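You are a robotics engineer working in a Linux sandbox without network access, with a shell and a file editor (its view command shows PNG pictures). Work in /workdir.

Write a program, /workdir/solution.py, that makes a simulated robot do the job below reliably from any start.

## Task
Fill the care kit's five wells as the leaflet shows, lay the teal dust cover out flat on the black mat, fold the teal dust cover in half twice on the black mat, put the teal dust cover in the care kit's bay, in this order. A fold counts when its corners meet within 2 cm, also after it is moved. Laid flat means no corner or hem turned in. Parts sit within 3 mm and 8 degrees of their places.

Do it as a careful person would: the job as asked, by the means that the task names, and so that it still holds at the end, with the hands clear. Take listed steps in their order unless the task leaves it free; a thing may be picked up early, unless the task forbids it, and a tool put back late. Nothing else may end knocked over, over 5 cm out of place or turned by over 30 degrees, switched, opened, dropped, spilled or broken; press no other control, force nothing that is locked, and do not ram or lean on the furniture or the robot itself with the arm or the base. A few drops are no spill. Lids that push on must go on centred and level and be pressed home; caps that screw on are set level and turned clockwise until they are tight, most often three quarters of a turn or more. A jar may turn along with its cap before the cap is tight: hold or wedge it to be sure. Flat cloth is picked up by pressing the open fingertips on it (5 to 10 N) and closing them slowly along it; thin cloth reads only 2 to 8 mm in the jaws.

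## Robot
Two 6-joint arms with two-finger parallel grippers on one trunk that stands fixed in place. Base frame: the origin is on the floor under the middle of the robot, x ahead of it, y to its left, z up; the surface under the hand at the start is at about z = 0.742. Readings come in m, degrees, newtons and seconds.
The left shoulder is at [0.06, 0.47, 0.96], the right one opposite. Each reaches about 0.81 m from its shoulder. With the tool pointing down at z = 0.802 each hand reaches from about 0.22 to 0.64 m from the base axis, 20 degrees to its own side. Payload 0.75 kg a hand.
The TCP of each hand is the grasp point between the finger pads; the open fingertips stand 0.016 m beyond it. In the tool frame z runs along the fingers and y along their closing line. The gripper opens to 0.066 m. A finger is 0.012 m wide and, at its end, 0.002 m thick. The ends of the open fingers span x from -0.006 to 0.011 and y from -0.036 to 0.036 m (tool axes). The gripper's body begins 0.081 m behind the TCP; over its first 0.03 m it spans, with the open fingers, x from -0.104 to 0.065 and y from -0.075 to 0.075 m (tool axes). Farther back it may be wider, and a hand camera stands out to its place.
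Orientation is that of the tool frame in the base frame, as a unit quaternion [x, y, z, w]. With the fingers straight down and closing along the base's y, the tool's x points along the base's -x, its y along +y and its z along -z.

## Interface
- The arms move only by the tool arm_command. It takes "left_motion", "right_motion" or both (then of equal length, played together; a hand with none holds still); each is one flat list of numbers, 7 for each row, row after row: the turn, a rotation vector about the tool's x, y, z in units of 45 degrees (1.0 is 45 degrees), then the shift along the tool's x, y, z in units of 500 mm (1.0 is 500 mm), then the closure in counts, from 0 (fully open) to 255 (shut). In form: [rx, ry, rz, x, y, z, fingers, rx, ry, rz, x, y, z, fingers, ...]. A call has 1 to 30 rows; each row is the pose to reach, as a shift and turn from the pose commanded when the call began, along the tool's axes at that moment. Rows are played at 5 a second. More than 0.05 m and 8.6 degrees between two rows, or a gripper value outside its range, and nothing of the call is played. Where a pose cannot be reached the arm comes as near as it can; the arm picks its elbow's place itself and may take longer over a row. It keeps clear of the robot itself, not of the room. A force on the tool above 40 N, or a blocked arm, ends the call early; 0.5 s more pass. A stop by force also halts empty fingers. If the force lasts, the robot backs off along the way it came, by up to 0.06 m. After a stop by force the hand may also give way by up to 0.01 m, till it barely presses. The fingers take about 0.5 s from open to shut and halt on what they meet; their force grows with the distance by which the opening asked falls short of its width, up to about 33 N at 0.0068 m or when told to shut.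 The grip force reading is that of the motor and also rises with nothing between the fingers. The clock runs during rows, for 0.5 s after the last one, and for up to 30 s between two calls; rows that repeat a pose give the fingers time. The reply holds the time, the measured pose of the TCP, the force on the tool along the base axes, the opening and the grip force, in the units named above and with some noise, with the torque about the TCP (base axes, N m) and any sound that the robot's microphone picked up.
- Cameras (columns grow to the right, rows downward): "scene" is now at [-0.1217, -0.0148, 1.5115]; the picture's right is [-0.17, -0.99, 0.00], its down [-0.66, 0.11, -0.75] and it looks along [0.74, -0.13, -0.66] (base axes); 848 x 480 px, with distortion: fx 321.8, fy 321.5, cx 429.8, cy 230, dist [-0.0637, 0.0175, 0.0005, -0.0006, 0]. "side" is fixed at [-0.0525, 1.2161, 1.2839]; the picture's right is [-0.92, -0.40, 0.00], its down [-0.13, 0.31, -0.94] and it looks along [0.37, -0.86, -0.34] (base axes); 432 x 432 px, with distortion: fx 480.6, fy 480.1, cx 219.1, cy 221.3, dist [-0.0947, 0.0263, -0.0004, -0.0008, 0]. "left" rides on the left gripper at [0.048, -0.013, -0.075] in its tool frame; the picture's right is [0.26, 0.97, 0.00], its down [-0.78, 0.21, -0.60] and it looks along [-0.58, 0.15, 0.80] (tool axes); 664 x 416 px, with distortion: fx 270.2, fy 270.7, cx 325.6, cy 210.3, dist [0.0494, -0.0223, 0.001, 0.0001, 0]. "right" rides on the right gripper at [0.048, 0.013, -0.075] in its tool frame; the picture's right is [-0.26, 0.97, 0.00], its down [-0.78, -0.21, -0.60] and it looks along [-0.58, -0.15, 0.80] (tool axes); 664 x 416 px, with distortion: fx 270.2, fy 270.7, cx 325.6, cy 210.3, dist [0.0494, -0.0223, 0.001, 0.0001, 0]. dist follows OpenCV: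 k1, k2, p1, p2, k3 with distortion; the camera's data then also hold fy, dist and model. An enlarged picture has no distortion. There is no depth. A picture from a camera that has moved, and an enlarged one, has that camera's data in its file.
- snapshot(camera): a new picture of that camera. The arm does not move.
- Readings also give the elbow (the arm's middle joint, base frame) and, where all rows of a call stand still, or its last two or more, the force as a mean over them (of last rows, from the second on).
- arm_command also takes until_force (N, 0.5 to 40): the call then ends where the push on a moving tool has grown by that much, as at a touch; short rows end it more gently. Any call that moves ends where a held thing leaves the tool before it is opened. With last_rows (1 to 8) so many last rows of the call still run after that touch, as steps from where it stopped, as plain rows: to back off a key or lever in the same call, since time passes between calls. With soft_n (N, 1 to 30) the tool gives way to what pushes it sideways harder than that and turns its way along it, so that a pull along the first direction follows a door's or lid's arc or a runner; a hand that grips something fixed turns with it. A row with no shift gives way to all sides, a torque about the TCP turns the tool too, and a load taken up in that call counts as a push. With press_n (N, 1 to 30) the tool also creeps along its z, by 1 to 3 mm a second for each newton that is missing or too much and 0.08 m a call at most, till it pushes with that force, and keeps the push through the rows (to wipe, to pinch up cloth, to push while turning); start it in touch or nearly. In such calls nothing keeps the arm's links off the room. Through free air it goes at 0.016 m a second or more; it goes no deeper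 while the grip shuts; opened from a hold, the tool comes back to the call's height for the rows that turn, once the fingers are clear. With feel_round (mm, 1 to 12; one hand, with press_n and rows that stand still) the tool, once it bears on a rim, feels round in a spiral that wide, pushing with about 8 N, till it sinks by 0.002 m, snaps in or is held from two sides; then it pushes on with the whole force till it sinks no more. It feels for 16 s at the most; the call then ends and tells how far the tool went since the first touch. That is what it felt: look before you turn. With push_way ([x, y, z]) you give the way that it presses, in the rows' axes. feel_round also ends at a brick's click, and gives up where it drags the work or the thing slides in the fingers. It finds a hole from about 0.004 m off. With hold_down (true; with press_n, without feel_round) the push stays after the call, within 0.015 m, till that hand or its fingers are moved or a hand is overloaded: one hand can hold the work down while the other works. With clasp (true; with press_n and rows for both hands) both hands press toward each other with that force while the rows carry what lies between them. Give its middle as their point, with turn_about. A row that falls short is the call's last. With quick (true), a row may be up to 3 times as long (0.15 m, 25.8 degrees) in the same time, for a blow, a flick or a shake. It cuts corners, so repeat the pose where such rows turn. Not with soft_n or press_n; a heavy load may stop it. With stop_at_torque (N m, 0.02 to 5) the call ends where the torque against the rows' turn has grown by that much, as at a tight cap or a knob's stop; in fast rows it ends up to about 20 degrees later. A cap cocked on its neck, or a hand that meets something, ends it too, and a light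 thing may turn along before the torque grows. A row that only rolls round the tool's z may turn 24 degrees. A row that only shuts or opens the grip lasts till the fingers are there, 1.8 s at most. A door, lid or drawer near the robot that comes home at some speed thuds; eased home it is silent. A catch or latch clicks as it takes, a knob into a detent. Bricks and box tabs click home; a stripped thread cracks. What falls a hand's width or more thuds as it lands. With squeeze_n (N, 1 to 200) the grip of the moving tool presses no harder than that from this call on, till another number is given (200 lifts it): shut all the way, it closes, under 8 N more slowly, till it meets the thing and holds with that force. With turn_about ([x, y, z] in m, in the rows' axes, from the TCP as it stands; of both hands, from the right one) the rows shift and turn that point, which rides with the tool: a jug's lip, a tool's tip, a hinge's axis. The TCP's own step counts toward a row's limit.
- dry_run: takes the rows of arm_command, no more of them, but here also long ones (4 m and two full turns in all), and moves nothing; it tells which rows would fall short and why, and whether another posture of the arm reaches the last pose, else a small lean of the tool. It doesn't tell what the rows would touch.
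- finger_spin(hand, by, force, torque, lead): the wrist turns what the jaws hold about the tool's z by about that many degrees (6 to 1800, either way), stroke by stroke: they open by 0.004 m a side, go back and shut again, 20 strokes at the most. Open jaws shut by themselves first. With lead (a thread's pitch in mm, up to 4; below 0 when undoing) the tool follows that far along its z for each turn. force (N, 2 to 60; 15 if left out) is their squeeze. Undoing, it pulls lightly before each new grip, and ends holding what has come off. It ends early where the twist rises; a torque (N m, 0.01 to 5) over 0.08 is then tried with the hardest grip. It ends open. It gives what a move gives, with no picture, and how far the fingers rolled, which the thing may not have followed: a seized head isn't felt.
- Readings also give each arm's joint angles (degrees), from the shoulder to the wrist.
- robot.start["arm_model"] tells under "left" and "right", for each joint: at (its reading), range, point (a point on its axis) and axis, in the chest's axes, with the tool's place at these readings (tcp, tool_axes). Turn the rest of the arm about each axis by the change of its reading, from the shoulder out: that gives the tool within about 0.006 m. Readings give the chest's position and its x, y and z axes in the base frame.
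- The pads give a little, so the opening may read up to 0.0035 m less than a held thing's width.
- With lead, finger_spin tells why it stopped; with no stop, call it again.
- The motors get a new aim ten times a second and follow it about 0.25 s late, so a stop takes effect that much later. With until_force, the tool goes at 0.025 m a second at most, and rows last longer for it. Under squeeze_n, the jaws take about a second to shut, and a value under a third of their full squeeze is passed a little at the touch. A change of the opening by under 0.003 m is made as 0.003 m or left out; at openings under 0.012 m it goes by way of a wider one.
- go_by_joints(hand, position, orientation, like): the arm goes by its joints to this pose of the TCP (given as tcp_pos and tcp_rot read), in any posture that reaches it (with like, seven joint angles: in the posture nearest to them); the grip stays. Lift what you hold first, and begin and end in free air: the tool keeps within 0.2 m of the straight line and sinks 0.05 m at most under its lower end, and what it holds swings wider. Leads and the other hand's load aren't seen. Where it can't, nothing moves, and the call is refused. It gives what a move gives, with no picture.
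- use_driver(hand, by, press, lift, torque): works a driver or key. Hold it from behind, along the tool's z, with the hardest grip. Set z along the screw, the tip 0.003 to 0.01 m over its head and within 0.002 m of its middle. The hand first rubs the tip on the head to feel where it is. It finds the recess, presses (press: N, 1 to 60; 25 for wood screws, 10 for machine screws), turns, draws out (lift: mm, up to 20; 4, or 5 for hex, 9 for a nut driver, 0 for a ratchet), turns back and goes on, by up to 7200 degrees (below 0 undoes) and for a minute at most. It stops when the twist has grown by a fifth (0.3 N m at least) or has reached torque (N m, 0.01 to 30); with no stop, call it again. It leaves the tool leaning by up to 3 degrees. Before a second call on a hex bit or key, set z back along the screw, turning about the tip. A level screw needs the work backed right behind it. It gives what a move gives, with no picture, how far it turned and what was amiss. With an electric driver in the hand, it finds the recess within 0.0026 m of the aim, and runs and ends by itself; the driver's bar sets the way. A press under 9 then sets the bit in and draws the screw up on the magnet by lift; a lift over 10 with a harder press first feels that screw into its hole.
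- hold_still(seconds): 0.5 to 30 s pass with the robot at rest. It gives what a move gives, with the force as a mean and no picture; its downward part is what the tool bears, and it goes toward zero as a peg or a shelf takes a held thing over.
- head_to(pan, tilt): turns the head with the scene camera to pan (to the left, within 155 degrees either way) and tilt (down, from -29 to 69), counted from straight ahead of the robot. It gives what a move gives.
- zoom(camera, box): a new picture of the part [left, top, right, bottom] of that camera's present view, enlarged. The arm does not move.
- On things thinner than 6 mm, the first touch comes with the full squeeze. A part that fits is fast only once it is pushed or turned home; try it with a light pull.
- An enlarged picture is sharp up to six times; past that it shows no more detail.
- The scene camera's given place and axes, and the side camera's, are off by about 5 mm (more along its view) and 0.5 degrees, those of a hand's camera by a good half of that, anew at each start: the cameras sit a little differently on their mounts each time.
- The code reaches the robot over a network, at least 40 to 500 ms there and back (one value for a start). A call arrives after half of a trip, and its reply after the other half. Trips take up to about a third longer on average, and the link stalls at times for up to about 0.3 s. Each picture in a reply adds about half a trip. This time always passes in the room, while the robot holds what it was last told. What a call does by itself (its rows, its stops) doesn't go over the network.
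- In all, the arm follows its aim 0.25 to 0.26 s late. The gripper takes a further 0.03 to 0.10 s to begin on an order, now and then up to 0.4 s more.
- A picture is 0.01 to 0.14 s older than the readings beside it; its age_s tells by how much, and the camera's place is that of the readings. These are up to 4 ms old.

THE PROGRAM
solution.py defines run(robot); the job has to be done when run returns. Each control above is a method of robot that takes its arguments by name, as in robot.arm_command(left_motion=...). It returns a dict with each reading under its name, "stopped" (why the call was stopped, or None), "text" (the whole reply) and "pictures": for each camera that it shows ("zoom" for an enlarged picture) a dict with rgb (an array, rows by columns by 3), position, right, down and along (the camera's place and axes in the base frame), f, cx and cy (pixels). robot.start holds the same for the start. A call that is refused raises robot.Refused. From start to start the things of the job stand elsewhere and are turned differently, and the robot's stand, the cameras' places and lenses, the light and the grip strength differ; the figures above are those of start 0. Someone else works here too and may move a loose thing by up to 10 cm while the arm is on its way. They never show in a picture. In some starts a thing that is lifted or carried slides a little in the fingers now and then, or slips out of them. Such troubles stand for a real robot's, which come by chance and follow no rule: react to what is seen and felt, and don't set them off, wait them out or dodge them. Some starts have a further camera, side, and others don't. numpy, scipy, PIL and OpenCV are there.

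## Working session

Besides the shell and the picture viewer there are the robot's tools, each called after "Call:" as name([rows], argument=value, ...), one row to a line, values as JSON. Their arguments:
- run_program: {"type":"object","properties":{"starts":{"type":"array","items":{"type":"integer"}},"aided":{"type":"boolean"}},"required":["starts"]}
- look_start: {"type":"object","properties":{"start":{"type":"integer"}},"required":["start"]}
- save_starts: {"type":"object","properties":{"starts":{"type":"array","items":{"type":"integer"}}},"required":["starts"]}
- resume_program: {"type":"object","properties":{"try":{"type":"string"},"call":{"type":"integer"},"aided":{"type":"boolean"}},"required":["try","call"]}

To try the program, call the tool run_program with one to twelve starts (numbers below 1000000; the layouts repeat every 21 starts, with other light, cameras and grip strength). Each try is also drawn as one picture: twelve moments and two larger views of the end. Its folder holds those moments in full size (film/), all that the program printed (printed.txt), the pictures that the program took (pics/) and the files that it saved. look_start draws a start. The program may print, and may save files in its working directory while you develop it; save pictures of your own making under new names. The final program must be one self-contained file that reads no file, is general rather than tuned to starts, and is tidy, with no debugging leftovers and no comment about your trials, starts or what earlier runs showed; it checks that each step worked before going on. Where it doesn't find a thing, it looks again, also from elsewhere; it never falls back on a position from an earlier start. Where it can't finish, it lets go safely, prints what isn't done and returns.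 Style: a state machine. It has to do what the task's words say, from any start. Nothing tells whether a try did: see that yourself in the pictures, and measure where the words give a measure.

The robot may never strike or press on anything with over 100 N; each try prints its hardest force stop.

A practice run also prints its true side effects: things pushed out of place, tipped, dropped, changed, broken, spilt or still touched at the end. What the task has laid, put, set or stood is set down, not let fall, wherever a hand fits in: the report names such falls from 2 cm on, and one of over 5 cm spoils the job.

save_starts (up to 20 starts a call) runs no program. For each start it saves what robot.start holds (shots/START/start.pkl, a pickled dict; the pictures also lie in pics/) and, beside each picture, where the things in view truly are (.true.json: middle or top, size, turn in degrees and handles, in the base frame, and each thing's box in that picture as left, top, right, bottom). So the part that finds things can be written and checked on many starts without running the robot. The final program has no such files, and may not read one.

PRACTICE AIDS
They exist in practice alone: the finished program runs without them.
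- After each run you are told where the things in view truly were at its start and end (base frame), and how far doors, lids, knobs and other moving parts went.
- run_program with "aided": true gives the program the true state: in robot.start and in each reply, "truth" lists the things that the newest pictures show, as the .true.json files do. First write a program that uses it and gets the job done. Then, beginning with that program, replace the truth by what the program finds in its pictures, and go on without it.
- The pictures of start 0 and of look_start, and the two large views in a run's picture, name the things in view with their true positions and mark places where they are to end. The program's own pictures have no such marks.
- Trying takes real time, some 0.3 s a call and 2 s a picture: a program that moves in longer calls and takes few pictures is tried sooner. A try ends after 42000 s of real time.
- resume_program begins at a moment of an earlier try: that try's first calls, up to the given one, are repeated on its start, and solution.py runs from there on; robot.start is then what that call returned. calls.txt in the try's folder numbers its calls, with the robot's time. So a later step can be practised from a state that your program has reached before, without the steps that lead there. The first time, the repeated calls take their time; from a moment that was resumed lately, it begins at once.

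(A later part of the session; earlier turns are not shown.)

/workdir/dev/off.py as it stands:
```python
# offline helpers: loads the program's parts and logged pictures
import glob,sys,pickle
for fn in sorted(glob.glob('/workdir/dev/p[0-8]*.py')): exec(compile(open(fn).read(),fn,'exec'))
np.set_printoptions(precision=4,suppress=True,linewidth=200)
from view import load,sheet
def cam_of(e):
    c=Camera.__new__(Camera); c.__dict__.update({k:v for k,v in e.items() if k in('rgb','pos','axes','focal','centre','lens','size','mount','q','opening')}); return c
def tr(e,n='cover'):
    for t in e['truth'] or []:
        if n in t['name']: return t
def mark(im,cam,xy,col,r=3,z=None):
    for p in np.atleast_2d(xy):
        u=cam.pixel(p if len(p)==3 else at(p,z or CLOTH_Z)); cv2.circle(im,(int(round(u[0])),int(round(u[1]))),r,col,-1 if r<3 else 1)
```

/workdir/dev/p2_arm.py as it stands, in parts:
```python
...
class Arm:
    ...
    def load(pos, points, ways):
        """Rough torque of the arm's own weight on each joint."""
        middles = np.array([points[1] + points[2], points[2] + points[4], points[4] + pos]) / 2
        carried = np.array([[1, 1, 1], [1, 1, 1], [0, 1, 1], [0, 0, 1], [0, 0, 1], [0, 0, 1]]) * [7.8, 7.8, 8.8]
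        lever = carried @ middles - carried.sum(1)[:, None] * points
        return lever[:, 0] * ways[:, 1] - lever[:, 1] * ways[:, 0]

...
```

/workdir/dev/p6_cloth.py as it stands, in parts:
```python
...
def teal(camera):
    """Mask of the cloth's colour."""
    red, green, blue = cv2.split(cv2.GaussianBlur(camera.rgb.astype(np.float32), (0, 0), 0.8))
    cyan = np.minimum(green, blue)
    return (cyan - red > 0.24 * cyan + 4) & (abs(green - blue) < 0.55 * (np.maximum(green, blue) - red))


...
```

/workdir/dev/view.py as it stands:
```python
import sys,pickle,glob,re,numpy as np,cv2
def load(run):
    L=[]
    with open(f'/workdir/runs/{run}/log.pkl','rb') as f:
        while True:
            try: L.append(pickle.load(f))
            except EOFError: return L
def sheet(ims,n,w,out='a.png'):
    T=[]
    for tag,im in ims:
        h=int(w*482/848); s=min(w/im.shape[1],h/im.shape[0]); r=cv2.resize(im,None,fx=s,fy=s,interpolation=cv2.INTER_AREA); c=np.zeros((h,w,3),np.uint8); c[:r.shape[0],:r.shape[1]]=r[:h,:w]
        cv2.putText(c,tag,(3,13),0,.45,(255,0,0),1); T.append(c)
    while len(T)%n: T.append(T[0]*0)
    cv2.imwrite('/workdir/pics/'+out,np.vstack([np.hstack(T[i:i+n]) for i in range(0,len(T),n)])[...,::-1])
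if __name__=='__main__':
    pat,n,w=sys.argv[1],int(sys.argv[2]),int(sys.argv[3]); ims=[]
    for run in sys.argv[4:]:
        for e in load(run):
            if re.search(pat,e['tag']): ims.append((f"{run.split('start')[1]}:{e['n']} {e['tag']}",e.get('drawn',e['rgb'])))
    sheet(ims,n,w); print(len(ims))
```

Call:
run_program(starts=[0,4,5,7,8,10,13,2,1], aided=true)

```text
start 0: the program ran to its end; ended at 440 s after 168 calls; force stops 0; side effects: none; picture: runs/039_start0/film.png
truly, at the start (base frame, m): small grease tub middle [0.309, 0.429, 0.764], turned 64.0 degrees; oil dropper bottle middle [0.455, 0.404, 0.789], turned -153.0 degrees; spare tap tube middle [0.472, 0.466, 0.784], turned -106.0 degrees; push grease gun middle [0.605, 0.455, 0.789], turned 47.0 degrees; fuse vial middle [0.557, 0.459, 0.768], turned -100.0 degrees; teal dust cover middle [0.506, 0.051, 0.767], its own corners [[0.529, 0.1, 0.743], [0.612, 0.043, 0.744], [0.464, 0.088, 0.779], [0.361, 0.024, 0.743]], 18% lying open; black mat top [0.48, 0.12, 0.742], turned -90.0 degrees; care kit's bay top [0.515, -0.275, 0.744], turned -90.0 degrees; care kit case middle [0.482, -0.275, 0.757], turned -90.0 degrees
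truly, at the end (base frame, m): small grease tub middle [0.309, 0.429, 0.764], turned 64.0 degrees; oil dropper bottle middle [0.455, 0.404, 0.789], turned -153.0 degrees; spare tap tube middle [0.472, 0.466, 0.784], turned -106.0 degrees; push grease gun middle [0.605, 0.455, 0.789], turned 47.0 degrees; fuse vial middle [0.557, 0.459, 0.768], turned -100.0 degrees; teal dust cover middle [0.536, -0.274, 0.751], its own corners [[0.422, -0.349, 0.747], [0.44, -0.329, 0.749], [0.47, -0.368, 0.76], [0.436, -0.356, 0.75]], 27% lying open; black mat top [0.48, 0.12, 0.742], turned -90.0 degrees; care kit's bay top [0.515, -0.275, 0.744], turned -90.0 degrees

start 4: the program ran to its end; ended at 323 s after 119 calls; force stops 0; side effects: kit cover is still touched; picture: runs/039_start4/film.png
truly, at the start (base frame, m): small grease tub middle [0.618, 0.352, 0.764], turned -72.0 degrees; oil dropper bottle middle [0.356, 0.219, 0.789], turned 28.0 degrees; spare tap tube middle [0.398, 0.281, 0.784], turned -112.0 degrees; push grease gun middle [0.501, 0.252, 0.789], turned -107.0 degrees; fuse vial middle [0.628, 0.201, 0.768], turned 5.0 degrees; teal dust cover middle [0.516, -0.122, 0.766], its own corners [[0.553, -0.078, 0.743], [0.619, -0.152, 0.745], [0.474, -0.091, 0.777], [0.375, -0.097, 0.743]], 18% lying open; black mat top [0.48, -0.08, 0.742], turned -90.0 degrees; care kit's bay top [0.515, -0.475, 0.744], turned -90.0 degrees
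truly, at the end (base frame, m): small grease tub middle [0.618, 0.352, 0.764], turned -72.0 degrees; oil dropper bottle middle [0.356, 0.219, 0.789], turned 28.0 degrees; spare tap tube middle [0.398, 0.281, 0.784], turned -112.0 degrees; push grease gun middle [0.501, 0.252, 0.789], turned -107.0 degrees; fuse vial middle [0.628, 0.201, 0.768], turned 5.0 degrees; teal dust cover middle [0.454, -0.17, 0.758], its own corners [[0.406, 0.043, 0.785], [0.467, -0.089, 0.755], [0.511, -0.221, 0.769], [0.426, -0.233, 0.748]], 28% lying open; black mat top [0.48, -0.08, 0.742], turned -90.0 degrees; care kit's bay top [0.515, -0.475, 0.744], turned -90.0 degrees; care kit leaflet middle [0.805, -0.076, 0.873], turned -93.0 degrees

start 5: the program ran to its end; ended at 328 s after 150 calls; force stops 0; side effects: kit cover is still touched; picture: runs/039_start5/film.png
truly, at the start (base frame, m): small grease tub middle [0.421, 0.277, 0.764], turned -158.0 degrees; oil dropper bottle middle [0.341, 0.247, 0.789], turned -169.0 degrees; spare tap tube middle [0.401, 0.357, 0.784], turned -85.0 degrees; push grease gun middle [0.429, 0.191, 0.789], turned 27.0 degrees; fuse vial middle [0.29, 0.202, 0.768], turned -23.0 degrees; teal dust cover middle [0.522, -0.07, 0.766], its own corners [[0.559, -0.017, 0.743], [0.627, -0.089, 0.743], [0.496, -0.043, 0.797], [0.359, -0.088, 0.743]], 21% lying open; black mat top [0.48, -0.08, 0.742], turned -90.0 degrees; care kit's bay top [0.515, -0.475, 0.744], turned -90.0 degrees; care kit case middle [0.482, -0.475, 0.757], turned -90.0 degrees
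truly, at the end (base frame, m): small grease tub middle [0.421, 0.277, 0.764], turned -158.0 degrees; oil dropper bottle middle [0.341, 0.247, 0.789], turned -169.0 degrees; spare tap tube middle [0.401, 0.357, 0.784], turned -85.0 degrees; push grease gun middle [0.429, 0.191, 0.789], turned 27.0 degrees; fuse vial middle [0.29, 0.202, 0.768], turned -23.0 degrees; teal dust cover middle [0.496, -0.049, 0.75], its own corners [[0.383, 0.128, 0.795], [0.572, 0.157, 0.753], [0.587, -0.27, 0.761], [0.362, -0.237, 0.8]], 75% lying open; black mat top [0.48, -0.08, 0.742], turned -90.0 degrees; care kit's bay top [0.515, -0.475, 0.744], turned -90.0 degrees; care kit case middle [0.482, -0.475, 0.757], turned -90.0 degrees

start 7: the program ran to its end; ended at 335 s after 137 calls; force stops 0; side effects: kit cover is still touched; picture: runs/039_start7/film.png
truly, at the start (base frame, m): small grease tub middle [0.591, 0.244, 0.764], turned 158.0 degrees; oil dropper bottle middle [0.414, 0.217, 0.789], turned 64.0 degrees; spare tap tube middle [0.351, 0.285, 0.784], turned -68.0 degrees; push grease gun middle [0.313, 0.41, 0.789], turned -29.0 degrees; fuse vial middle [0.497, 0.24, 0.768], turned -158.0 degrees; teal dust cover middle [0.519, -0.112, 0.766], its own corners [[0.556, -0.065, 0.743], [0.642, -0.102, 0.743], [0.504, -0.048, 0.783], [0.359, -0.099, 0.743]], 20% lying open; black mat top [0.48, -0.08, 0.742], turned -90.0 degrees; care kit's bay top [0.515, -0.475, 0.744], turned -90.0 degrees
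truly, at the end (base frame, m): small grease tub middle [0.591, 0.244, 0.764], turned 158.0 degrees; oil dropper bottle middle [0.414, 0.217, 0.789], turned 64.0 degrees; spare tap tube middle [0.351, 0.285, 0.784], turned -68.0 degrees; push grease gun middle [0.313, 0.41, 0.789], turned -29.0 degrees; fuse vial middle [0.497, 0.24, 0.768], turned -158.0 degrees; teal dust cover middle [0.448, -0.223, 0.759], its own corners [[0.447, -0.248, 0.768], [0.487, -0.296, 0.744], [0.369, 0.0, 0.79], [0.5, -0.116, 0.743]], 27% lying open; black mat top [0.48, -0.08, 0.742], turned -90.0 degrees; care kit's bay top [0.515, -0.475, 0.744], turned -90.0 degrees; care kit case middle [0.482, -0.475, 0.757], turned -90.0 degrees

start 8: the program ran to its end; ended at 314 s after 125 calls; force stops 0; side effects: kit cover is still touched; picture: runs/039_start8/film.png
truly, at the start (base frame, m): small grease tub middle [0.52, 0.424, 0.764], turned 115.0 degrees; oil dropper bottle middle [0.527, 0.607, 0.789], turned 139.0 degrees; spare tap tube middle [0.408, 0.506, 0.784], turned -101.0 degrees; push grease gun middle [0.63, 0.427, 0.789], turned -6.0 degrees; fuse vial middle [0.553, 0.512, 0.768], turned 47.0 degrees; teal dust cover middle [0.485, 0.129, 0.768], its own corners [[0.519, 0.183, 0.743], [0.6, 0.113, 0.743], [0.461, 0.187, 0.775], [0.324, 0.165, 0.743]], 23% lying open; black mat top [0.48, 0.12, 0.742], turned -90.0 degrees; care kit's bay top [0.515, -0.275, 0.744], turned -90.0 degrees; care kit case middle [0.482, -0.275, 0.757], turned -90.0 degrees
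truly, at the end (base frame, m): small grease tub middle [0.52, 0.424, 0.764], turned 115.0 degrees; oil dropper bottle middle [0.527, 0.607, 0.789], turned 139.0 degrees; spare tap tube middle [0.408, 0.506, 0.784], turned -101.0 degrees; push grease gun middle [0.63, 0.427, 0.789], turned -6.0 degrees; fuse vial middle [0.553, 0.512, 0.768], turned 47.0 degrees; teal dust cover middle [0.486, 0.145, 0.753], its own corners [[0.322, 0.063, 0.745], [0.536, -0.1, 0.785], [0.346, 0.237, 0.789], [0.584, 0.381, 0.741]], 52% lying open; black mat top [0.48, 0.12, 0.742], turned -90.0 degrees; care kit's bay top [0.515, -0.275, 0.744], turned -90.0 degrees; care kit case middle [0.482, -0.275, 0.757], turned -90.0 degrees; care kit leaflet middle [0.848, 0.223, 0.873], turned -100.0 degrees

start 10: the program ran to its end; ended at 286 s after 113 calls; force stops 0; side effects: none; picture: runs/039_start10/film.png
truly, at the start (base frame, m): small grease tub middle [0.395, 0.421, 0.764], turned -59.0 degrees; oil dropper bottle middle [0.548, 0.208, 0.789], turned -84.0 degrees; spare tap tube middle [0.321, 0.266, 0.784], turned -54.0 degrees; push grease gun middle [0.402, 0.249, 0.789], turned 126.0 degrees; fuse vial middle [0.3, 0.203, 0.768], turned -14.0 degrees; teal dust cover middle [0.534, -0.094, 0.767], its own corners [[0.539, -0.053, 0.748], [0.649, -0.088, 0.743], [0.49, -0.056, 0.779], [0.368, -0.116, 0.743]], 20% lying open; black mat top [0.48, -0.08, 0.742], turned -90.0 degrees; care kit's bay top [0.515, -0.475, 0.744], turned -90.0 degrees; care kit case middle [0.482, -0.475, 0.757], turned -90.0 degrees
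truly, at the end (base frame, m): small grease tub middle [0.395, 0.421, 0.764], turned -59.0 degrees; oil dropper bottle middle [0.541, 0.218, 0.789], turned -85.0 degrees; spare tap tube middle [0.321, 0.266, 0.784], turned -54.0 degrees; push grease gun middle [0.402, 0.249, 0.789], turned 126.0 degrees; fuse vial middle [0.3, 0.203, 0.768], turned -14.0 degrees; teal dust cover middle [0.519, -0.482, 0.754], its own corners [[0.425, -0.407, 0.745], [0.413, -0.417, 0.746], [0.408, -0.419, 0.751], [0.424, -0.412, 0.753]], 23% lying open; black mat top [0.48, -0.08, 0.742], turned -90.0 degrees; care kit's bay top [0.515, -0.475, 0.744], turned -90.0 degrees; care kit case middle [0.482, -0.475, 0.757], turned -90.0 degrees

start 13: the program ran to its end; ended at 338 s after 134 calls; force stops 0; side effects: none; picture: runs/039_start13/film.png
truly, at the start (base frame, m): small grease tub middle [0.448, 0.451, 0.764], turned -99.0 degrees; oil dropper bottle middle [0.595, 0.437, 0.789], turned -134.0 degrees; spare tap tube middle [0.376, 0.465, 0.784], turned -88.0 degrees; push grease gun middle [0.296, 0.527, 0.789], turned -120.0 degrees; fuse vial middle [0.546, 0.397, 0.768], turned -160.0 degrees; teal dust cover middle [0.494, 0.182, 0.765], its own corners [[0.528, 0.222, 0.743], [0.587, 0.145, 0.747], [0.503, 0.224, 0.805], [0.339, 0.209, 0.743]], 19% lying open; black mat top [0.48, 0.12, 0.742], turned -90.0 degrees; care kit's bay top [0.515, -0.275, 0.744], turned -90.0 degrees; care kit case middle [0.482, -0.275, 0.757], turned -90.0 degrees
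truly, at the end (base frame, m): small grease tub middle [0.448, 0.451, 0.764], turned -99.0 degrees; oil dropper bottle middle [0.595, 0.438, 0.789], turned -134.0 degrees; spare tap tube middle [0.376, 0.465, 0.784], turned -88.0 degrees; push grease gun middle [0.296, 0.527, 0.789], turned -120.0 degrees; fuse vial middle [0.558, 0.409, 0.748], turned 101.0 degrees; teal dust cover middle [0.535, -0.272, 0.751], its own corners [[0.434, -0.359, 0.748], [0.431, -0.343, 0.759], [0.419, -0.322, 0.753], [0.457, -0.35, 0.752]], 26% lying open; black mat top [0.48, 0.12, 0.742], turned -90.0 degrees; care kit's bay top [0.515, -0.275, 0.744], turned -90.0 degrees

start 2: the program ran to its end; ended at 330 s after 129 calls; force stops 0; side effects: none; picture: runs/039_start2/film.png
truly, at the start (base frame, m): small grease tub middle [0.314, 0.096, 0.764], turned -86.0 degrees; oil dropper bottle middle [0.376, 0.255, 0.789], turned -178.0 degrees; spare tap tube middle [0.378, 0.164, 0.784], turned -102.0 degrees; push grease gun middle [0.469, 0.33, 0.789], turned 18.0 degrees; fuse vial middle [0.549, 0.128, 0.768], turned 152.0 degrees; teal dust cover middle [0.489, -0.123, 0.767], its own corners [[0.524, -0.077, 0.743], [0.592, -0.155, 0.743], [0.504, -0.099, 0.806], [0.324, -0.089, 0.743]], 21% lying open; black mat top [0.48, -0.18, 0.742], turned -90.0 degrees; care kit's bay top [0.515, -0.575, 0.744], turned -90.0 degrees; care kit case middle [0.482, -0.575, 0.757], turned -90.0 degrees; care kit leaflet middle [0.801, -0.129, 0.873], turned -92.0 degrees
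truly, at the end (base frame, m): small grease tub middle [0.314, 0.096, 0.764], turned -86.0 degrees; oil dropper bottle middle [0.376, 0.255, 0.789], turned -178.0 degrees; spare tap tube middle [0.378, 0.164, 0.784], turned -102.0 degrees; push grease gun middle [0.469, 0.33, 0.789], turned 18.0 degrees; fuse vial middle [0.549, 0.128, 0.768], turned 152.0 degrees; teal dust cover middle [0.529, -0.574, 0.752], its own corners [[0.424, -0.504, 0.745], [0.425, -0.528, 0.745], [0.494, -0.46, 0.745], [0.528, -0.558, 0.747]], 29% lying open; black mat top [0.48, -0.18, 0.742], turned -90.0 degrees; care kit's bay top [0.515, -0.575, 0.744], turned -90.0 degrees; care kit case middle [0.482, -0.575, 0.757], turned -90.0 degrees

start 1: the program ran to its end; ended at 328 s after 132 calls; force stops 0; side effects: kit cover is still touched; picture: runs/039_start1/film.png
truly, at the start (base frame, m): small grease tub middle [0.551, 0.331, 0.765], turned -171.0 degrees; oil dropper bottle middle [0.507, 0.396, 0.789], turned 150.0 degrees; spare tap tube middle [0.313, 0.494, 0.784], turned -66.0 degrees; push grease gun middle [0.388, 0.386, 0.789], turned -175.0 degrees; fuse vial middle [0.573, 0.502, 0.768], turned -5.0 degrees; teal dust cover middle [0.497, 0.06, 0.762], its own corners [[0.512, 0.115, 0.743], [0.608, 0.097, 0.743], [0.414, 0.062, 0.754], [0.345, 0.026, 0.743]], 21% lying open; black mat top [0.48, 0.07, 0.742], turned -90.0 degrees; care kit's bay top [0.515, -0.325, 0.744], turned -90.0 degrees; care kit case middle [0.482, -0.325, 0.757], turned -90.0 degrees
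truly, at the end (base frame, m): small grease tub middle [0.551, 0.331, 0.765], turned -171.0 degrees; oil dropper bottle middle [0.507, 0.396, 0.789], turned 150.0 degrees; spare tap tube middle [0.313, 0.494, 0.784], turned -66.0 degrees; push grease gun middle [0.388, 0.386, 0.789], turned -175.0 degrees; fuse vial middle [0.573, 0.502, 0.768], turned -5.0 degrees; teal dust cover middle [0.49, -0.102, 0.763], its own corners [[0.417, 0.053, 0.797], [0.473, 0.06, 0.743], [0.564, -0.092, 0.756], [0.515, -0.205, 0.781]], 24% lying open; black mat top [0.48, 0.07, 0.742], turned -90.0 degrees; care kit's bay top [0.515, -0.325, 0.744], turned -90.0 degrees; care kit case middle [0.482, -0.325, 0.757], turned -90.0 degrees; care kit leaflet middle [0.819, 0.191, 0.873], turned -93.0 degrees
```

```bash
cd /workdir; for s in 0 10 13 2; do echo "--- $s"; grep -E "^(G |VARIANT|== STATE|TROUBLE|SLIP|a pinch|Trace)" runs/039_start$s/out.txt | awk '/STATE/{printf "%s:%s ",$3,$4; next}{print}' | cut -c1-330; done
```

```text
--- 0
VARIANT 0.004 0.052 [0.4804 0.1259]
inspect:7 pick_up:8 trail:14 take_tail:17 trail:29 take_tail:32 lay_diagonal:39 inspect:44 pick_up:46 trail:52 take_tail:55 lay_diagonal:62 inspect:67 lay_flat:76 inspect:82 a pinch missed the dust cover
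inspect:94 lay_flat:103 inspect:109 fold_once:111 G ridge     n119 t316 top 0.793 rel [[132, 226, 7], [-135, 209, 1], [-131, -225, 1], [134, -210, 18]] max 522 plan 522 sides [268 434 266 436] w [2.1, 2.1]
G hanging   n122 t321 top 0.920 rel [[6, 210, 8], [-13, 216, 41], [-7, -209, 25], [15, -218, 35]] max 434 plan 434 sides [ 38 424  26 429] w [2.1, 2.1]
G laid      n123 t325 top 0.766 rel [[22, 215, 4], [-14, 220, 3], [-1, -214, 5], [-6, -221, 19]] max 441 plan 441 sides [ 36 434  16 437] w [2.3, 2.1]
fold_twice:125 G strip     n127 t334 top 0.759 rel [[22, 215, 6], [-14, 219, 3], [-1, -214, 5], [-5, -221, 17]] max 440 plan 440 sides [ 36 433  14 437] w [49.8, 50.4]
G turned    n135 t356 top 0.787 rel [[12, 2, 3], [-4, 2, 9], [-3, 3, 3], [-3, -6, 7]] max 17 plan 17 sides [17  6 10 17] w [2.1, 50.4]
square_up:137 G rough     n139 t366 top 0.775 rel [[12, 1, 4], [-5, 2, 10], [-4, 2, 3], [-4, -6, 7]] max 18 plan 17 sides [18  7  9 18] w [45.1, 50.4]
G scooped   n146 t380 top 0.810 rel [[10, 1, 7], [-10, 3, 10], [-1, 2, 3], [1, -6, 8]] max 20 plan 20 sides [20 11 10 11] w [2.7, 3.2]
G hanging   n149 t386 top 0.931 rel [[4, -4, 17], [2, -1, 45], [-7, 6, 16], [2, 0, 15]] max 31 plan 15 sides [28 31 11  5] w [2.7, 3.2]
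G laid      n150 t390 top 0.786 rel [[7, 0, 9], [-16, -8, 10], [2, 6, 3], [7, 3, 8]] max 25 plan 25 sides [24 23  8  3] w [2.7, 2.9]
stow:152 G packet    n154 t400 top 0.773 rel [[7, 0, 9], [-16, -8, 10], [2, 5, 3], [7, 3, 8]] max 26 plan 25 sides [24 23  7  3] w [50.4, 50.0]
G over bay  n163 t427 top 1.013 rel [[-1, -2, 50], [3, 16, 74], [0, -9, 60], [-4, -6, 53]] max 31 plan 25 sides [30 29  9  6] w [50.4, 3.4]
G laid      n164 t432 top 0.793 rel [[-20, 1, 6], [-2, 21, 7], [27, -17, 18], [-7, -6, 8]] max 52 plan 50 sides [27 49 37 15] w [50.4, 3.4]
G bay       n168 t440 top 0.779 rel [[-20, 1, 5], [-2, 21, 7], [28, -18, 18], [-6, -6, 8]] max 53 plan 52 sides [27 50 37 16] w [50.4, 39.9]
--- 10
VARIANT 0.004 0.052 [ 0.4805 -0.0739]
inspect:7 pick_up:8 trail:14 take_tail:17 lay_diagonal:24 inspect:29 lay_flat:38 inspect:44 fold_once:46 G ridge     n56 t140 top 0.790 rel [[-128, 222, 3], [136, 214, 19], [130, -220, 9], [-136, -215, 11]] max 512 plan 512 sides [265 434 266 437] w [2.4, 2.4]
G hanging   n59 t145 top 0.917 rel [[-10, 216, 20], [28, 216, 30], [3, -214, 19], [-22, -218, 23]] max 437 plan 437 sides [ 39 432  25 433] w [2.4, 2.4]
G laid      n60 t150 top 0.763 rel [[6, 218, 1], [-2, 219, 19], [-1, -216, 19], [-1, -220, 1]] max 439 plan 439 sides [ 20 435  18 438] w [2.4, 2.4]
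fold_twice:62 G strip     n68 t164 top 0.762 rel [[5, 218, 1], [-3, 219, 19], [-1, -216, 19], [-2, -220, 1]] max 439 plan 439 sides [ 20 435  18 438] w [49.6, 49.6]
G turned    n75 t186 top 0.782 rel [[1, 14, 1], [-3, 12, 11], [-15, 2, 10], [17, -28, 11]] max 47 plan 46 sides [11 16 43 47] w [49.6, 2.0]
square_up:77 G rough     n79 t196 top 0.770 rel [[0, 14, 1], [-3, 12, 11], [-14, 2, 10], [17, -28, 10]] max 47 plan 46 sides [11 16 43 47] w [49.6, 45.6]
G scooped   n87 t219 top 0.805 rel [[-1, 15, 1], [-2, 10, 14], [-13, 0, 12], [16, -26, 13]] max 46 plan 44 sides [14 15 39 46] w [3.7, 3.1]
G hanging   n90 t224 top 0.924 rel [[-25, 1, 12], [5, 0, 18], [7, 6, 35], [12, -7, 19]] max 41 plan 39 sides [32 18 21 39] w [3.7, 3.1]
G laid      n91 t229 top 0.788 rel [[3, 4, 1], [3, -1, 9], [-11, 8, 8], [4, -10, 12]] max 24 plan 23 sides [ 9 17 24 18] w [3.7, 3.1]
stow:93 G packet    n99 t243 top 0.772 rel [[3, 3, 1], [3, -2, 9], [-12, 8, 8], [4, -10, 12]] max 24 plan 24 sides [ 9 18 24 17] w [49.6, 50.3]
G over bay  n108 t269 top 1.009 rel [[18, -3, 44], [1, -1, 48], [-9, -1, 50], [-10, 4, 66]] max 36 plan 29 sides [18 10 17 36] w [49.6, 3.1]
G laid      n109 t275 top 0.785 rel [[8, 7, 3], [-4, -3, 4], [-10, -6, 9], [7, 2, 11]] max 22 plan 22 sides [15  8 18  9] w [49.6, 3.1]
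G bay       n113 t285 top 0.788 rel [[8, 7, 3], [-5, -3, 4], [-10, -5, 9], [7, 2, 11]] max 22 plan 21 sides [16  7 18  9] w [49.6, 40.5]
--- 13
VARIANT 0.004 0.052 [0.4837 0.123 ]
inspect:7 pick_up:8 trail:14 take_tail:17 lay_diagonal:24 inspect:29 lay_flat:38 inspect:44 lay_flat:53 inspect:59 lay_flat:68 inspect:74 fold_once:76 G ridge     n84 t216 top 0.794 rel [[-130, -224, 1], [128, -211, 23], [135, 220, 10], [-132, 214, 1]] max 517 plan 517 sides [259 431 267 438] w [2.3, 2.3]
G hanging   n87 t221 top 0.921 rel [[-7, -219, 25], [20, -211, 43], [-2, 216, 24], [-12, 215, 24]] max 435 plan 435 sides [ 33 428  11 434] w [2.3, 2.3]
G laid      n88 t225 top 0.767 rel [[2, -221, 4], [-9, -213, 25], [4, 218, 15], [3, 216, 10]] max 438 plan 438 sides [ 25 430   5 436] w [2.3, 2.3]
fold_twice:90 G strip     n92 t234 top 0.766 rel [[2, -220, 5], [-8, -213, 24], [4, 218, 15], [3, 216, 10]] max 438 plan 438 sides [ 23 431   5 436] w [49.9, 50.4]
G turned    n100 t256 top 0.777 rel [[-2, -25, 2], [-2, -20, 15], [-5, 10, 6], [9, 35, 1]] max 61 plan 61 sides [14 31 29 61] w [2.6, 50.4]
square_up:102 G rough     n104 t265 top 0.769 rel [[-2, -25, 1], [-1, -21, 13], [-5, 10, 6], [9, 35, 1]] max 61 plan 61 sides [13 32 29 61] w [44.7, 50.4]
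G scooped   n111 t280 top 0.797 rel [[-1, -22, 3], [0, -16, 16], [-8, 7, 6], [10, 32, 1]] max 55 plan 55 sides [14 26 31 55] w [2.1, 3.4]
G hanging   n114 t285 top 0.918 rel [[0, -4, 22], [10, -1, 33], [4, -7, 47], [-14, 12, 18]] max 39 plan 27 sides [15 16 39 22] w [2.1, 3.4]
G laid      n115 t289 top 0.775 rel [[5, -2, 4], [0, -7, 17], [-12, -16, 13], [6, 25, 1]] max 46 plan 45 sides [15 16 46 27] w [2.1, 3.1]
stow:117 G packet    n119 t298 top 0.763 rel [[5, -2, 3], [1, -7, 17], [-12, -16, 13], [6, 25, 1]] max 46 plan 45 sides [15 16 46 27] w [49.7, 50.4]
G over bay  n129 t325 top 1.003 rel [[0, -6, 36], [-3, 8, 46], [6, 12, 44], [-2, -14, 81]] max 46 plan 27 sides [17 10 46 46] w [49.7, 3.6]
G laid      n130 t330 top 0.786 rel [[-2, -15, 6], [-5, 1, 17], [-16, 22, 11], [22, -6, 10]] max 46 plan 46 sides [20 24 46 25] w [49.7, 3.6]
G bay       n134 t338 top 0.781 rel [[-1, -15, 6], [-4, 1, 17], [-16, 22, 11], [22, -6, 10]] max 47 plan 47 sides [20 25 47 25] w [49.7, 40.0]
--- 2
VARIANT 0.0 0.052 [ 0.4753 -0.1775]
inspect:7 pick_up:8 trail:15 take_tail:18 lay_diagonal:25 inspect:30 lay_flat:40 inspect:46 lay_flat:59 inspect:65 fold_once:67 G ridge     n76 t190 top 0.791 rel [[-138, -216, 3], [129, -211, 13], [135, 224, 4], [-125, 202, 9]] max 518 plan 518 sides [267 435 261 418] w [2.5, 2.5]
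G hanging   n79 t196 top 0.918 rel [[-4, -214, 21], [12, -209, 28], [13, 221, 20], [-22, 203, 33]] max 435 plan 435 sides [ 18 430  41 418] w [2.5, 2.5]
G laid      n80 t201 top 0.764 rel [[2, -215, 2], [-2, -210, 16], [7, 220, 17], [-6, 204, 1]] max 435 plan 435 sides [ 15 430  26 419] w [2.5, 2.5]
fold_twice:82 G strip     n88 t216 top 0.759 rel [[1, -215, 2], [-2, -210, 16], [7, 220, 17], [-7, 204, 1]] max 435 plan 435 sides [ 15 430  27 419] w [50.5, 50.0]
G turned    n96 t239 top 0.777 rel [[19, -7, 6], [-5, -16, 6], [-2, 18, 16], [-13, 6, 1]] max 36 plan 34 sides [25 36 22 34] w [50.5, 2.5]
square_up:98 G rough     n100 t248 top 0.774 rel [[19, -7, 6], [-5, -16, 6], [-2, 17, 16], [-13, 5, 1]] max 35 plan 34 sides [26 35 22 35] w [50.5, 45.0]
G scooped   n107 t265 top 0.802 rel [[15, -1, 7], [-6, -14, 6], [1, 14, 16], [-11, 2, 1]] max 31 plan 29 sides [25 31 23 27] w [11.8, 11.0]
G hanging   n110 t271 top 0.918 rel [[44, 35, 16], [32, 35, 27], [-39, -30, 27], [-39, -40, 4]] max 113 plan 112 sides [ 16  96  25 113] w [11.8, 9.5]
G laid      n111 t276 top 0.778 rel [[25, 32, 3], [11, 44, 1], [-29, -30, 9], [-7, -46, 2]] max 91 plan 91 sides [19 84 28 83] w [11.8, 9.5]
stow:113 G packet    n115 t286 top 0.778 rel [[25, 32, 2], [10, 43, 1], [-28, -30, 8], [-6, -46, 2]] max 90 plan 90 sides [19 83 28 84] w [49.8, 50.3]
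G over bay  n124 t313 top 1.009 rel [[-28, 8, 63], [-26, -4, 44], [24, 36, 104], [32, -40, 82]] max 88 plan 77 sides [23 88 80 79] w [49.8, 3.5]
G laid      n125 t319 top 0.786 rel [[-44, 8, 3], [-42, -16, 3], [26, 52, 3], [60, -46, 5]] max 117 plan 117 sides [ 24  96 104 117] w [49.8, 3.5]
G bay       n129 t329 top 0.773 rel [[-44, 8, 3], [-43, -16, 3], [26, 52, 3], [60, -46, 5]] max 117 plan 117 sides [ 24  97 104 117] w [49.8, 39.8]
```

```bash
cd /workdir; for s in 4 5 7 8 1; do echo "--- $s"; grep -E "^(G |VARIANT|== STATE|TROUBLE|SLIP|a pinch|Trace|tail|flat|hems)" runs/039_start$s/out.txt | sed -E 's/Tip\(point.*angle=(np.float64\()?([0-9]+).*reach/a\2 reach/; s/== STATE /#/; s/ t [0-9]+$//; s/np.float64//g; s/(reach 0\.[0-9]{3})[0-9]*/\1/' | tr '\n' '|' | cut -c1-2200; echo; done
```

```text
--- 4
VARIANT 0.0 0.052 [ 0.4824 -0.0839]|#inspect 7|flat? 0.195 [-0.054 -0.36  -0.033 -0.366] [0.166 0.092]|hems []|#pick_up 8|#trail 14|#take_tail 17|tail a107 reach 0.436|#trail 29|#take_tail 32|tail a110 reach 0.433|#trail 44|#take_tail 47|tail a102 reach 0.397|#trail 59|#take_tail 62|tail a116 reach 0.398|#trail 74|#take_tail 77|tail a115 reach 0.391|#trail 89|#take_tail 92|tail a100 reach 0.362|#trail 104|#take_tail 107|tail a109 reach 0.440|flat? 0.306 [-0.267 -0.078 -0.191 -0.076] [0.104 0.247]|

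--- 5
VARIANT 0.004 0.065 [ 0.4805 -0.0771]|#inspect 7|flat? 0.242 [-0.079 -0.3   -0.011 -0.37 ] [0.197 0.08 ]|hems []|#pick_up 8|#trail 14|#take_tail 17|tail a120 reach 0.390|#trail 29|#take_tail 32|tail a57 reach 0.359|#trail 44|#take_tail 47|tail a121 reach 0.427|#trail 59|#take_tail 62|tail a98 reach 0.427|#trail 74|#take_tail 77|tail a116 reach 0.471|#lay_diagonal 85|#inspect 90|flat? 0.612 [-0.03   0.054  0.017 -0.232] [0.142 0.264]|hems [(1.08), (1.84)]|#lay_flat 99|#inspect 105|flat? 1.016 [-0.007 -0.019  0.011 -0.011] [0.167 0.25 ]|hems [(0.77), (0.79)]|#lay_flat 115|#inspect 121|flat? 0.974 [ 0.002 -0.046 -0.003 -0.011] [0.181 0.246]|hems [(0.52)]|#lay_flat 131|#inspect 137|flat? 0.849 [-0.068 -0.032 -0.029 -0.014] [0.143 0.25 ]|hems [(0.57), (1.46)]|flat? 0.849 [-0.068 -0.032 -0.029 -0.014] [0.143 0.25 ]|

--- 7
VARIANT 0.004 0.065 [ 0.4825 -0.0912]|#inspect 7|flat? 0.23 [ 0.003 -0.393 -0.006 -0.362] [0.187 0.096]|hems []|#pick_up 8|#trail 14|#take_tail 17|tail a128 reach 0.413|#trail 29|#take_tail 32|tail a117 reach 0.385|#trail 44|#take_tail 47|tail a98 reach 0.389|#trail 59|#take_tail 62|tail a95 reach 0.407|#trail 74|#take_tail 77|tail a83 reach 0.442|#trail 89|#take_tail 92|tail a119 reach 0.408|#trail 104|#take_tail 107|tail a104 reach 0.342|#trail 120|#take_tail 123|tail a94 reach 0.417|flat? 0.301 [-0.214 -0.081 -0.231 -0.062] [0.113 0.307]|

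--- 8
VARIANT 0.004 0.065 [0.4841 0.1211]|#inspect 7|flat? 0.253 [-0.005 -0.406 -0.004 -0.338] [0.158 0.055]|hems []|#pick_up 8|#trail 14|#take_tail 17|tail a101 reach 0.357|#trail 30|#take_tail 33|tail a113 reach 0.406|#trail 45|#take_tail 48|tail a105 reach 0.325|#trail 60|#take_tail 63|tail a100 reach 0.356|#trail 76|#take_tail 79|tail a104 reach 0.451|#trail 91|#take_tail 94|tail a97 reach 0.498|#lay_diagonal 111|#inspect 116|flat? 0.611 [-0.003  0.033  0.001 -0.258] [0.157 0.251]|hems [(0.83), (1.93)]|flat? 0.611 [-0.003  0.033  0.001 -0.258] [0.157 0.251]|

--- 1
VARIANT 0.0 0.052 [0.4834 0.0737]|#inspect 7|flat? 0.225 [-0.043 -0.359 -0.038 -0.348] [0.143 0.121]|hems []|#pick_up 8|#trail 14|#take_tail 17|tail a102 reach 0.433|#trail 30|#take_tail 33|tail a100 reach 0.447|#trail 47|#take_tail 50|tail a104 reach 0.406|#trail 62|#take_tail 65|tail a105 reach 0.367|#trail 77|#take_tail 80|tail a133 reach 0.399|#trail 92|#take_tail 95|tail a104 reach 0.361|#trail 107|#take_tail 110|tail a97 reach 0.393|a pinch missed the dust cover|flat? 0.268 [-0.141 -0.153 -0.228 -0.193] [0.123 0.287]|
```

```bash
cd /workdir; grep -E "^SEE tail " runs/039_start4/out.txt runs/039_start7/out.txt | cut -c1-260; cd dev; python3 view.py '^tail' 4 490 039_start4
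```

```text
runs/039_start4/out.txt:SEE tail 18 open 0.32 top 0.966 [[0.507, -0.109, 0.743], [0.388, 0.041, 0.748], [0.472, -0.136, 0.754], [0.524, -0.313, 0.966]] sides [0.192 0.196 0.281 0.303] diag [0.046 0.437] area 0.0641
runs/039_start4/out.txt:SEE tail 33 open 0.29 top 0.962 [[0.466, 0.118, 0.744], [0.514, 0.263, 0.947], [0.391, 0.008, 0.75], [0.464, -0.112, 0.754]] sides [0.254 0.345 0.141 0.23 ] diag [0.133 0.425] area 0.0623
runs/039_start4/out.txt:SEE tail 48 open 0.32 top 0.971 [[0.509, -0.187, 0.755], [0.426, -0.011, 0.743], [0.438, -0.159, 0.749], [0.516, -0.329, 0.959]] sides [0.195 0.149 0.281 0.249] diag [0.077 0.395] area 0.0663
runs/039_start4/out.txt:SEE tail 63 open 0.35 top 0.960 [[0.473, -0.178, 0.748], [0.522, -0.329, 0.932], [0.372, -0.096, 0.744], [0.374, -0.015, 0.745]] sides [0.243 0.335 0.081 0.191] diag [0.13  0.394] area 0.0634
runs/039_start4/out.txt:SEE tail 78 open 0.26 top 0.964 [[0.457, 0.017, 0.743], [0.414, 0.026, 0.752], [0.541, 0.081, 0.756], [0.505, 0.281, 0.952]] sides [0.045 0.138 0.282 0.34 ] diag [0.106 0.337] area 0.0492
runs/039_start4/out.txt:SEE tail 93 open 0.29 top 0.970 [[0.548, -0.352, 0.869], [0.523, -0.33, 0.866], [0.405, -0.069, 0.745], [0.503, -0.074, 0.778]] sides [0.033 0.311 0.104 0.296] diag [0.34  0.271] area 0.058
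runs/039_start4/out.txt:SEE tail 108 open 0.26 top 0.970 [[0.404, 0.044, 0.743], [0.468, -0.089, 0.755], [0.524, -0.317, 0.97], [0.425, -0.223, 0.756]] sides [0.148 0.318 0.254 0.268] diag [0.443 0.141] area 0.0546
runs/039_start7/out.txt:SEE tail 18 open 0.26 top 0.959 [[0.399, -0.053, 0.744], [0.465, 0.028, 0.743], [0.494, -0.188, 0.75], [0.514, -0.332, 0.93]] sides [0.104 0.218 0.231 0.354] diag [0.165 0.409] area 0.0744
runs/039_start7/out.txt:SEE tail 33 open 0.31 top 0.969 [[0.466, -0.383, 0.931], [0.451, -0.261, 0.843], [0.467, -0.033, 0.752], [0.469, -0.064, 0.758]] sides [0.151 0.246 0.032 0.363] diag [0.393 0.215] area 0.0666
runs/039_start7/out.txt:SEE tail 48 open 0.36 top 0.963 [[0.466, -0.058, 0.743], [0.391, -0.001, 0.743], [0.497, 0.31, 0.881], [0.52, 0.296, 0.796]] sides [0.094 0.356 0.089 0.362] diag [0.394 0.328] area 0.0624
runs/039_start7/out.txt:SEE tail 63 open 0.24 top 0.965 [[0.517, -0.327, 0.965], [0.462, -0.164, 0.745], [0.407, 0.006, 0.743], [0.383, -0.109, 0.763]] sides [0.279 0.179 0.119 0.326] diag [0.415 0.098] area 0.0482
runs/039_start7/out.txt:SEE tail 78 open 0.27 top 0.962 [[0.419, -0.107, 0.743], [0.413, 0.024, 0.747], [0.511, 0.279, 0.962], [0.505, 0.153, 0.743]] sides [0.131 0.348 0.253 0.274] diag [0.453 0.158] area 0.0582
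runs/039_start7/out.txt:SEE tail 93 open 0.25 top 0.970 [[0.514, -0.33, 0.954], [0.42, -0.151, 0.776], [0.439, 0.02, 0.745], [0.438, -0.049, 0.748]] sides [0.269 0.175 0.069 0.357] diag [0.414 0.107] area 0.0418
runs/039_start7/out.txt:SEE tail 108 open 0.19 top 0.987 [[0.425, -0.072, 0.751], [0.505, -0.236, 0.743], [0.512, -0.29, 0.947], [0.436, -0.309, 0.801]] sides [0.183 0.211 0.166 0.242] diag [0.306 0.116] area 0.0552
runs/039_start7/out.txt:SEE tail 124 open 0.26 top 0.974 [[0.518, -0.326, 0.955], [0.489, -0.292, 0.743], [0.369, 0.006, 0.746], [0.5, -0.116, 0.743]] sides [0.217 0.321 0.179 0.299] diag [0.42  0.176] area 0.0517
14
```

View /workdir/pics/a.png

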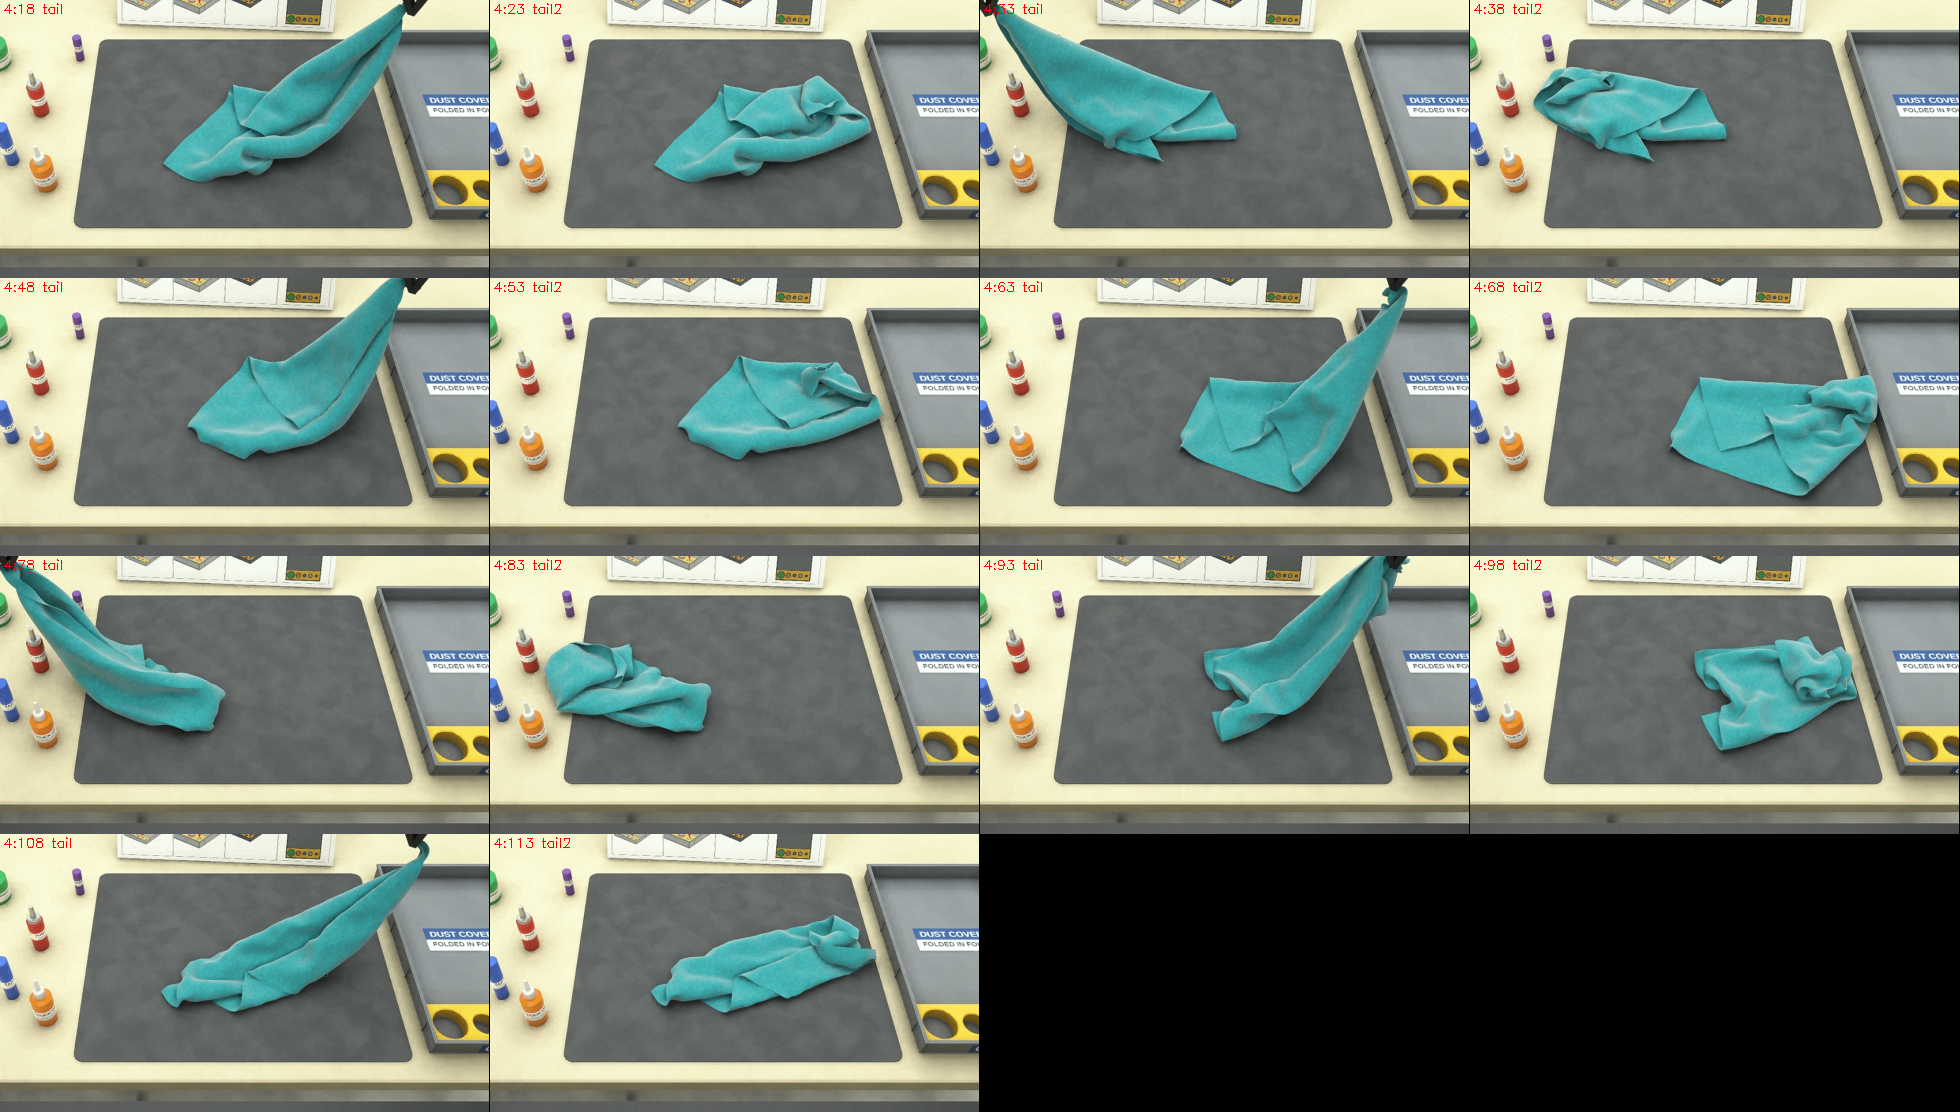

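```bash
cd /workdir/dev; python3 - <<'E'
from off import *
ims=[]
for run in ('039_start0','039_start10','039_start13','039_start2'):
    for e in load(run):
        if e['tag'] in('strip','rough','packet','bay') or (e['tag']=='hanging' and ims and 'rough' in ims[-1][0]):
            cam=cam_of(e); C=np.array(tr(e)['own_corners']); im=cam.rgb.copy()
            for p,col in zip(C,((255,0,0),(255,255,0),(255,0,255),(255,255,255))): mark(im,cam,p,col,4)
            m=teal(cam); ys,xs=np.nonzero(cv2.morphologyEx(m.astype(np.uint8),cv2.MORPH_OPEN,np.ones((5,5)))); im=im[max(ys.min()-15,0):ys.max()+15,max(xs.min()-15,0):xs.max()+15]
            if e['tag']!='strip' or 1: ims.append((run[9:]+':'+e['tag'],im))
sheet(ims,5,400)
E
```

```text
(no output)
```

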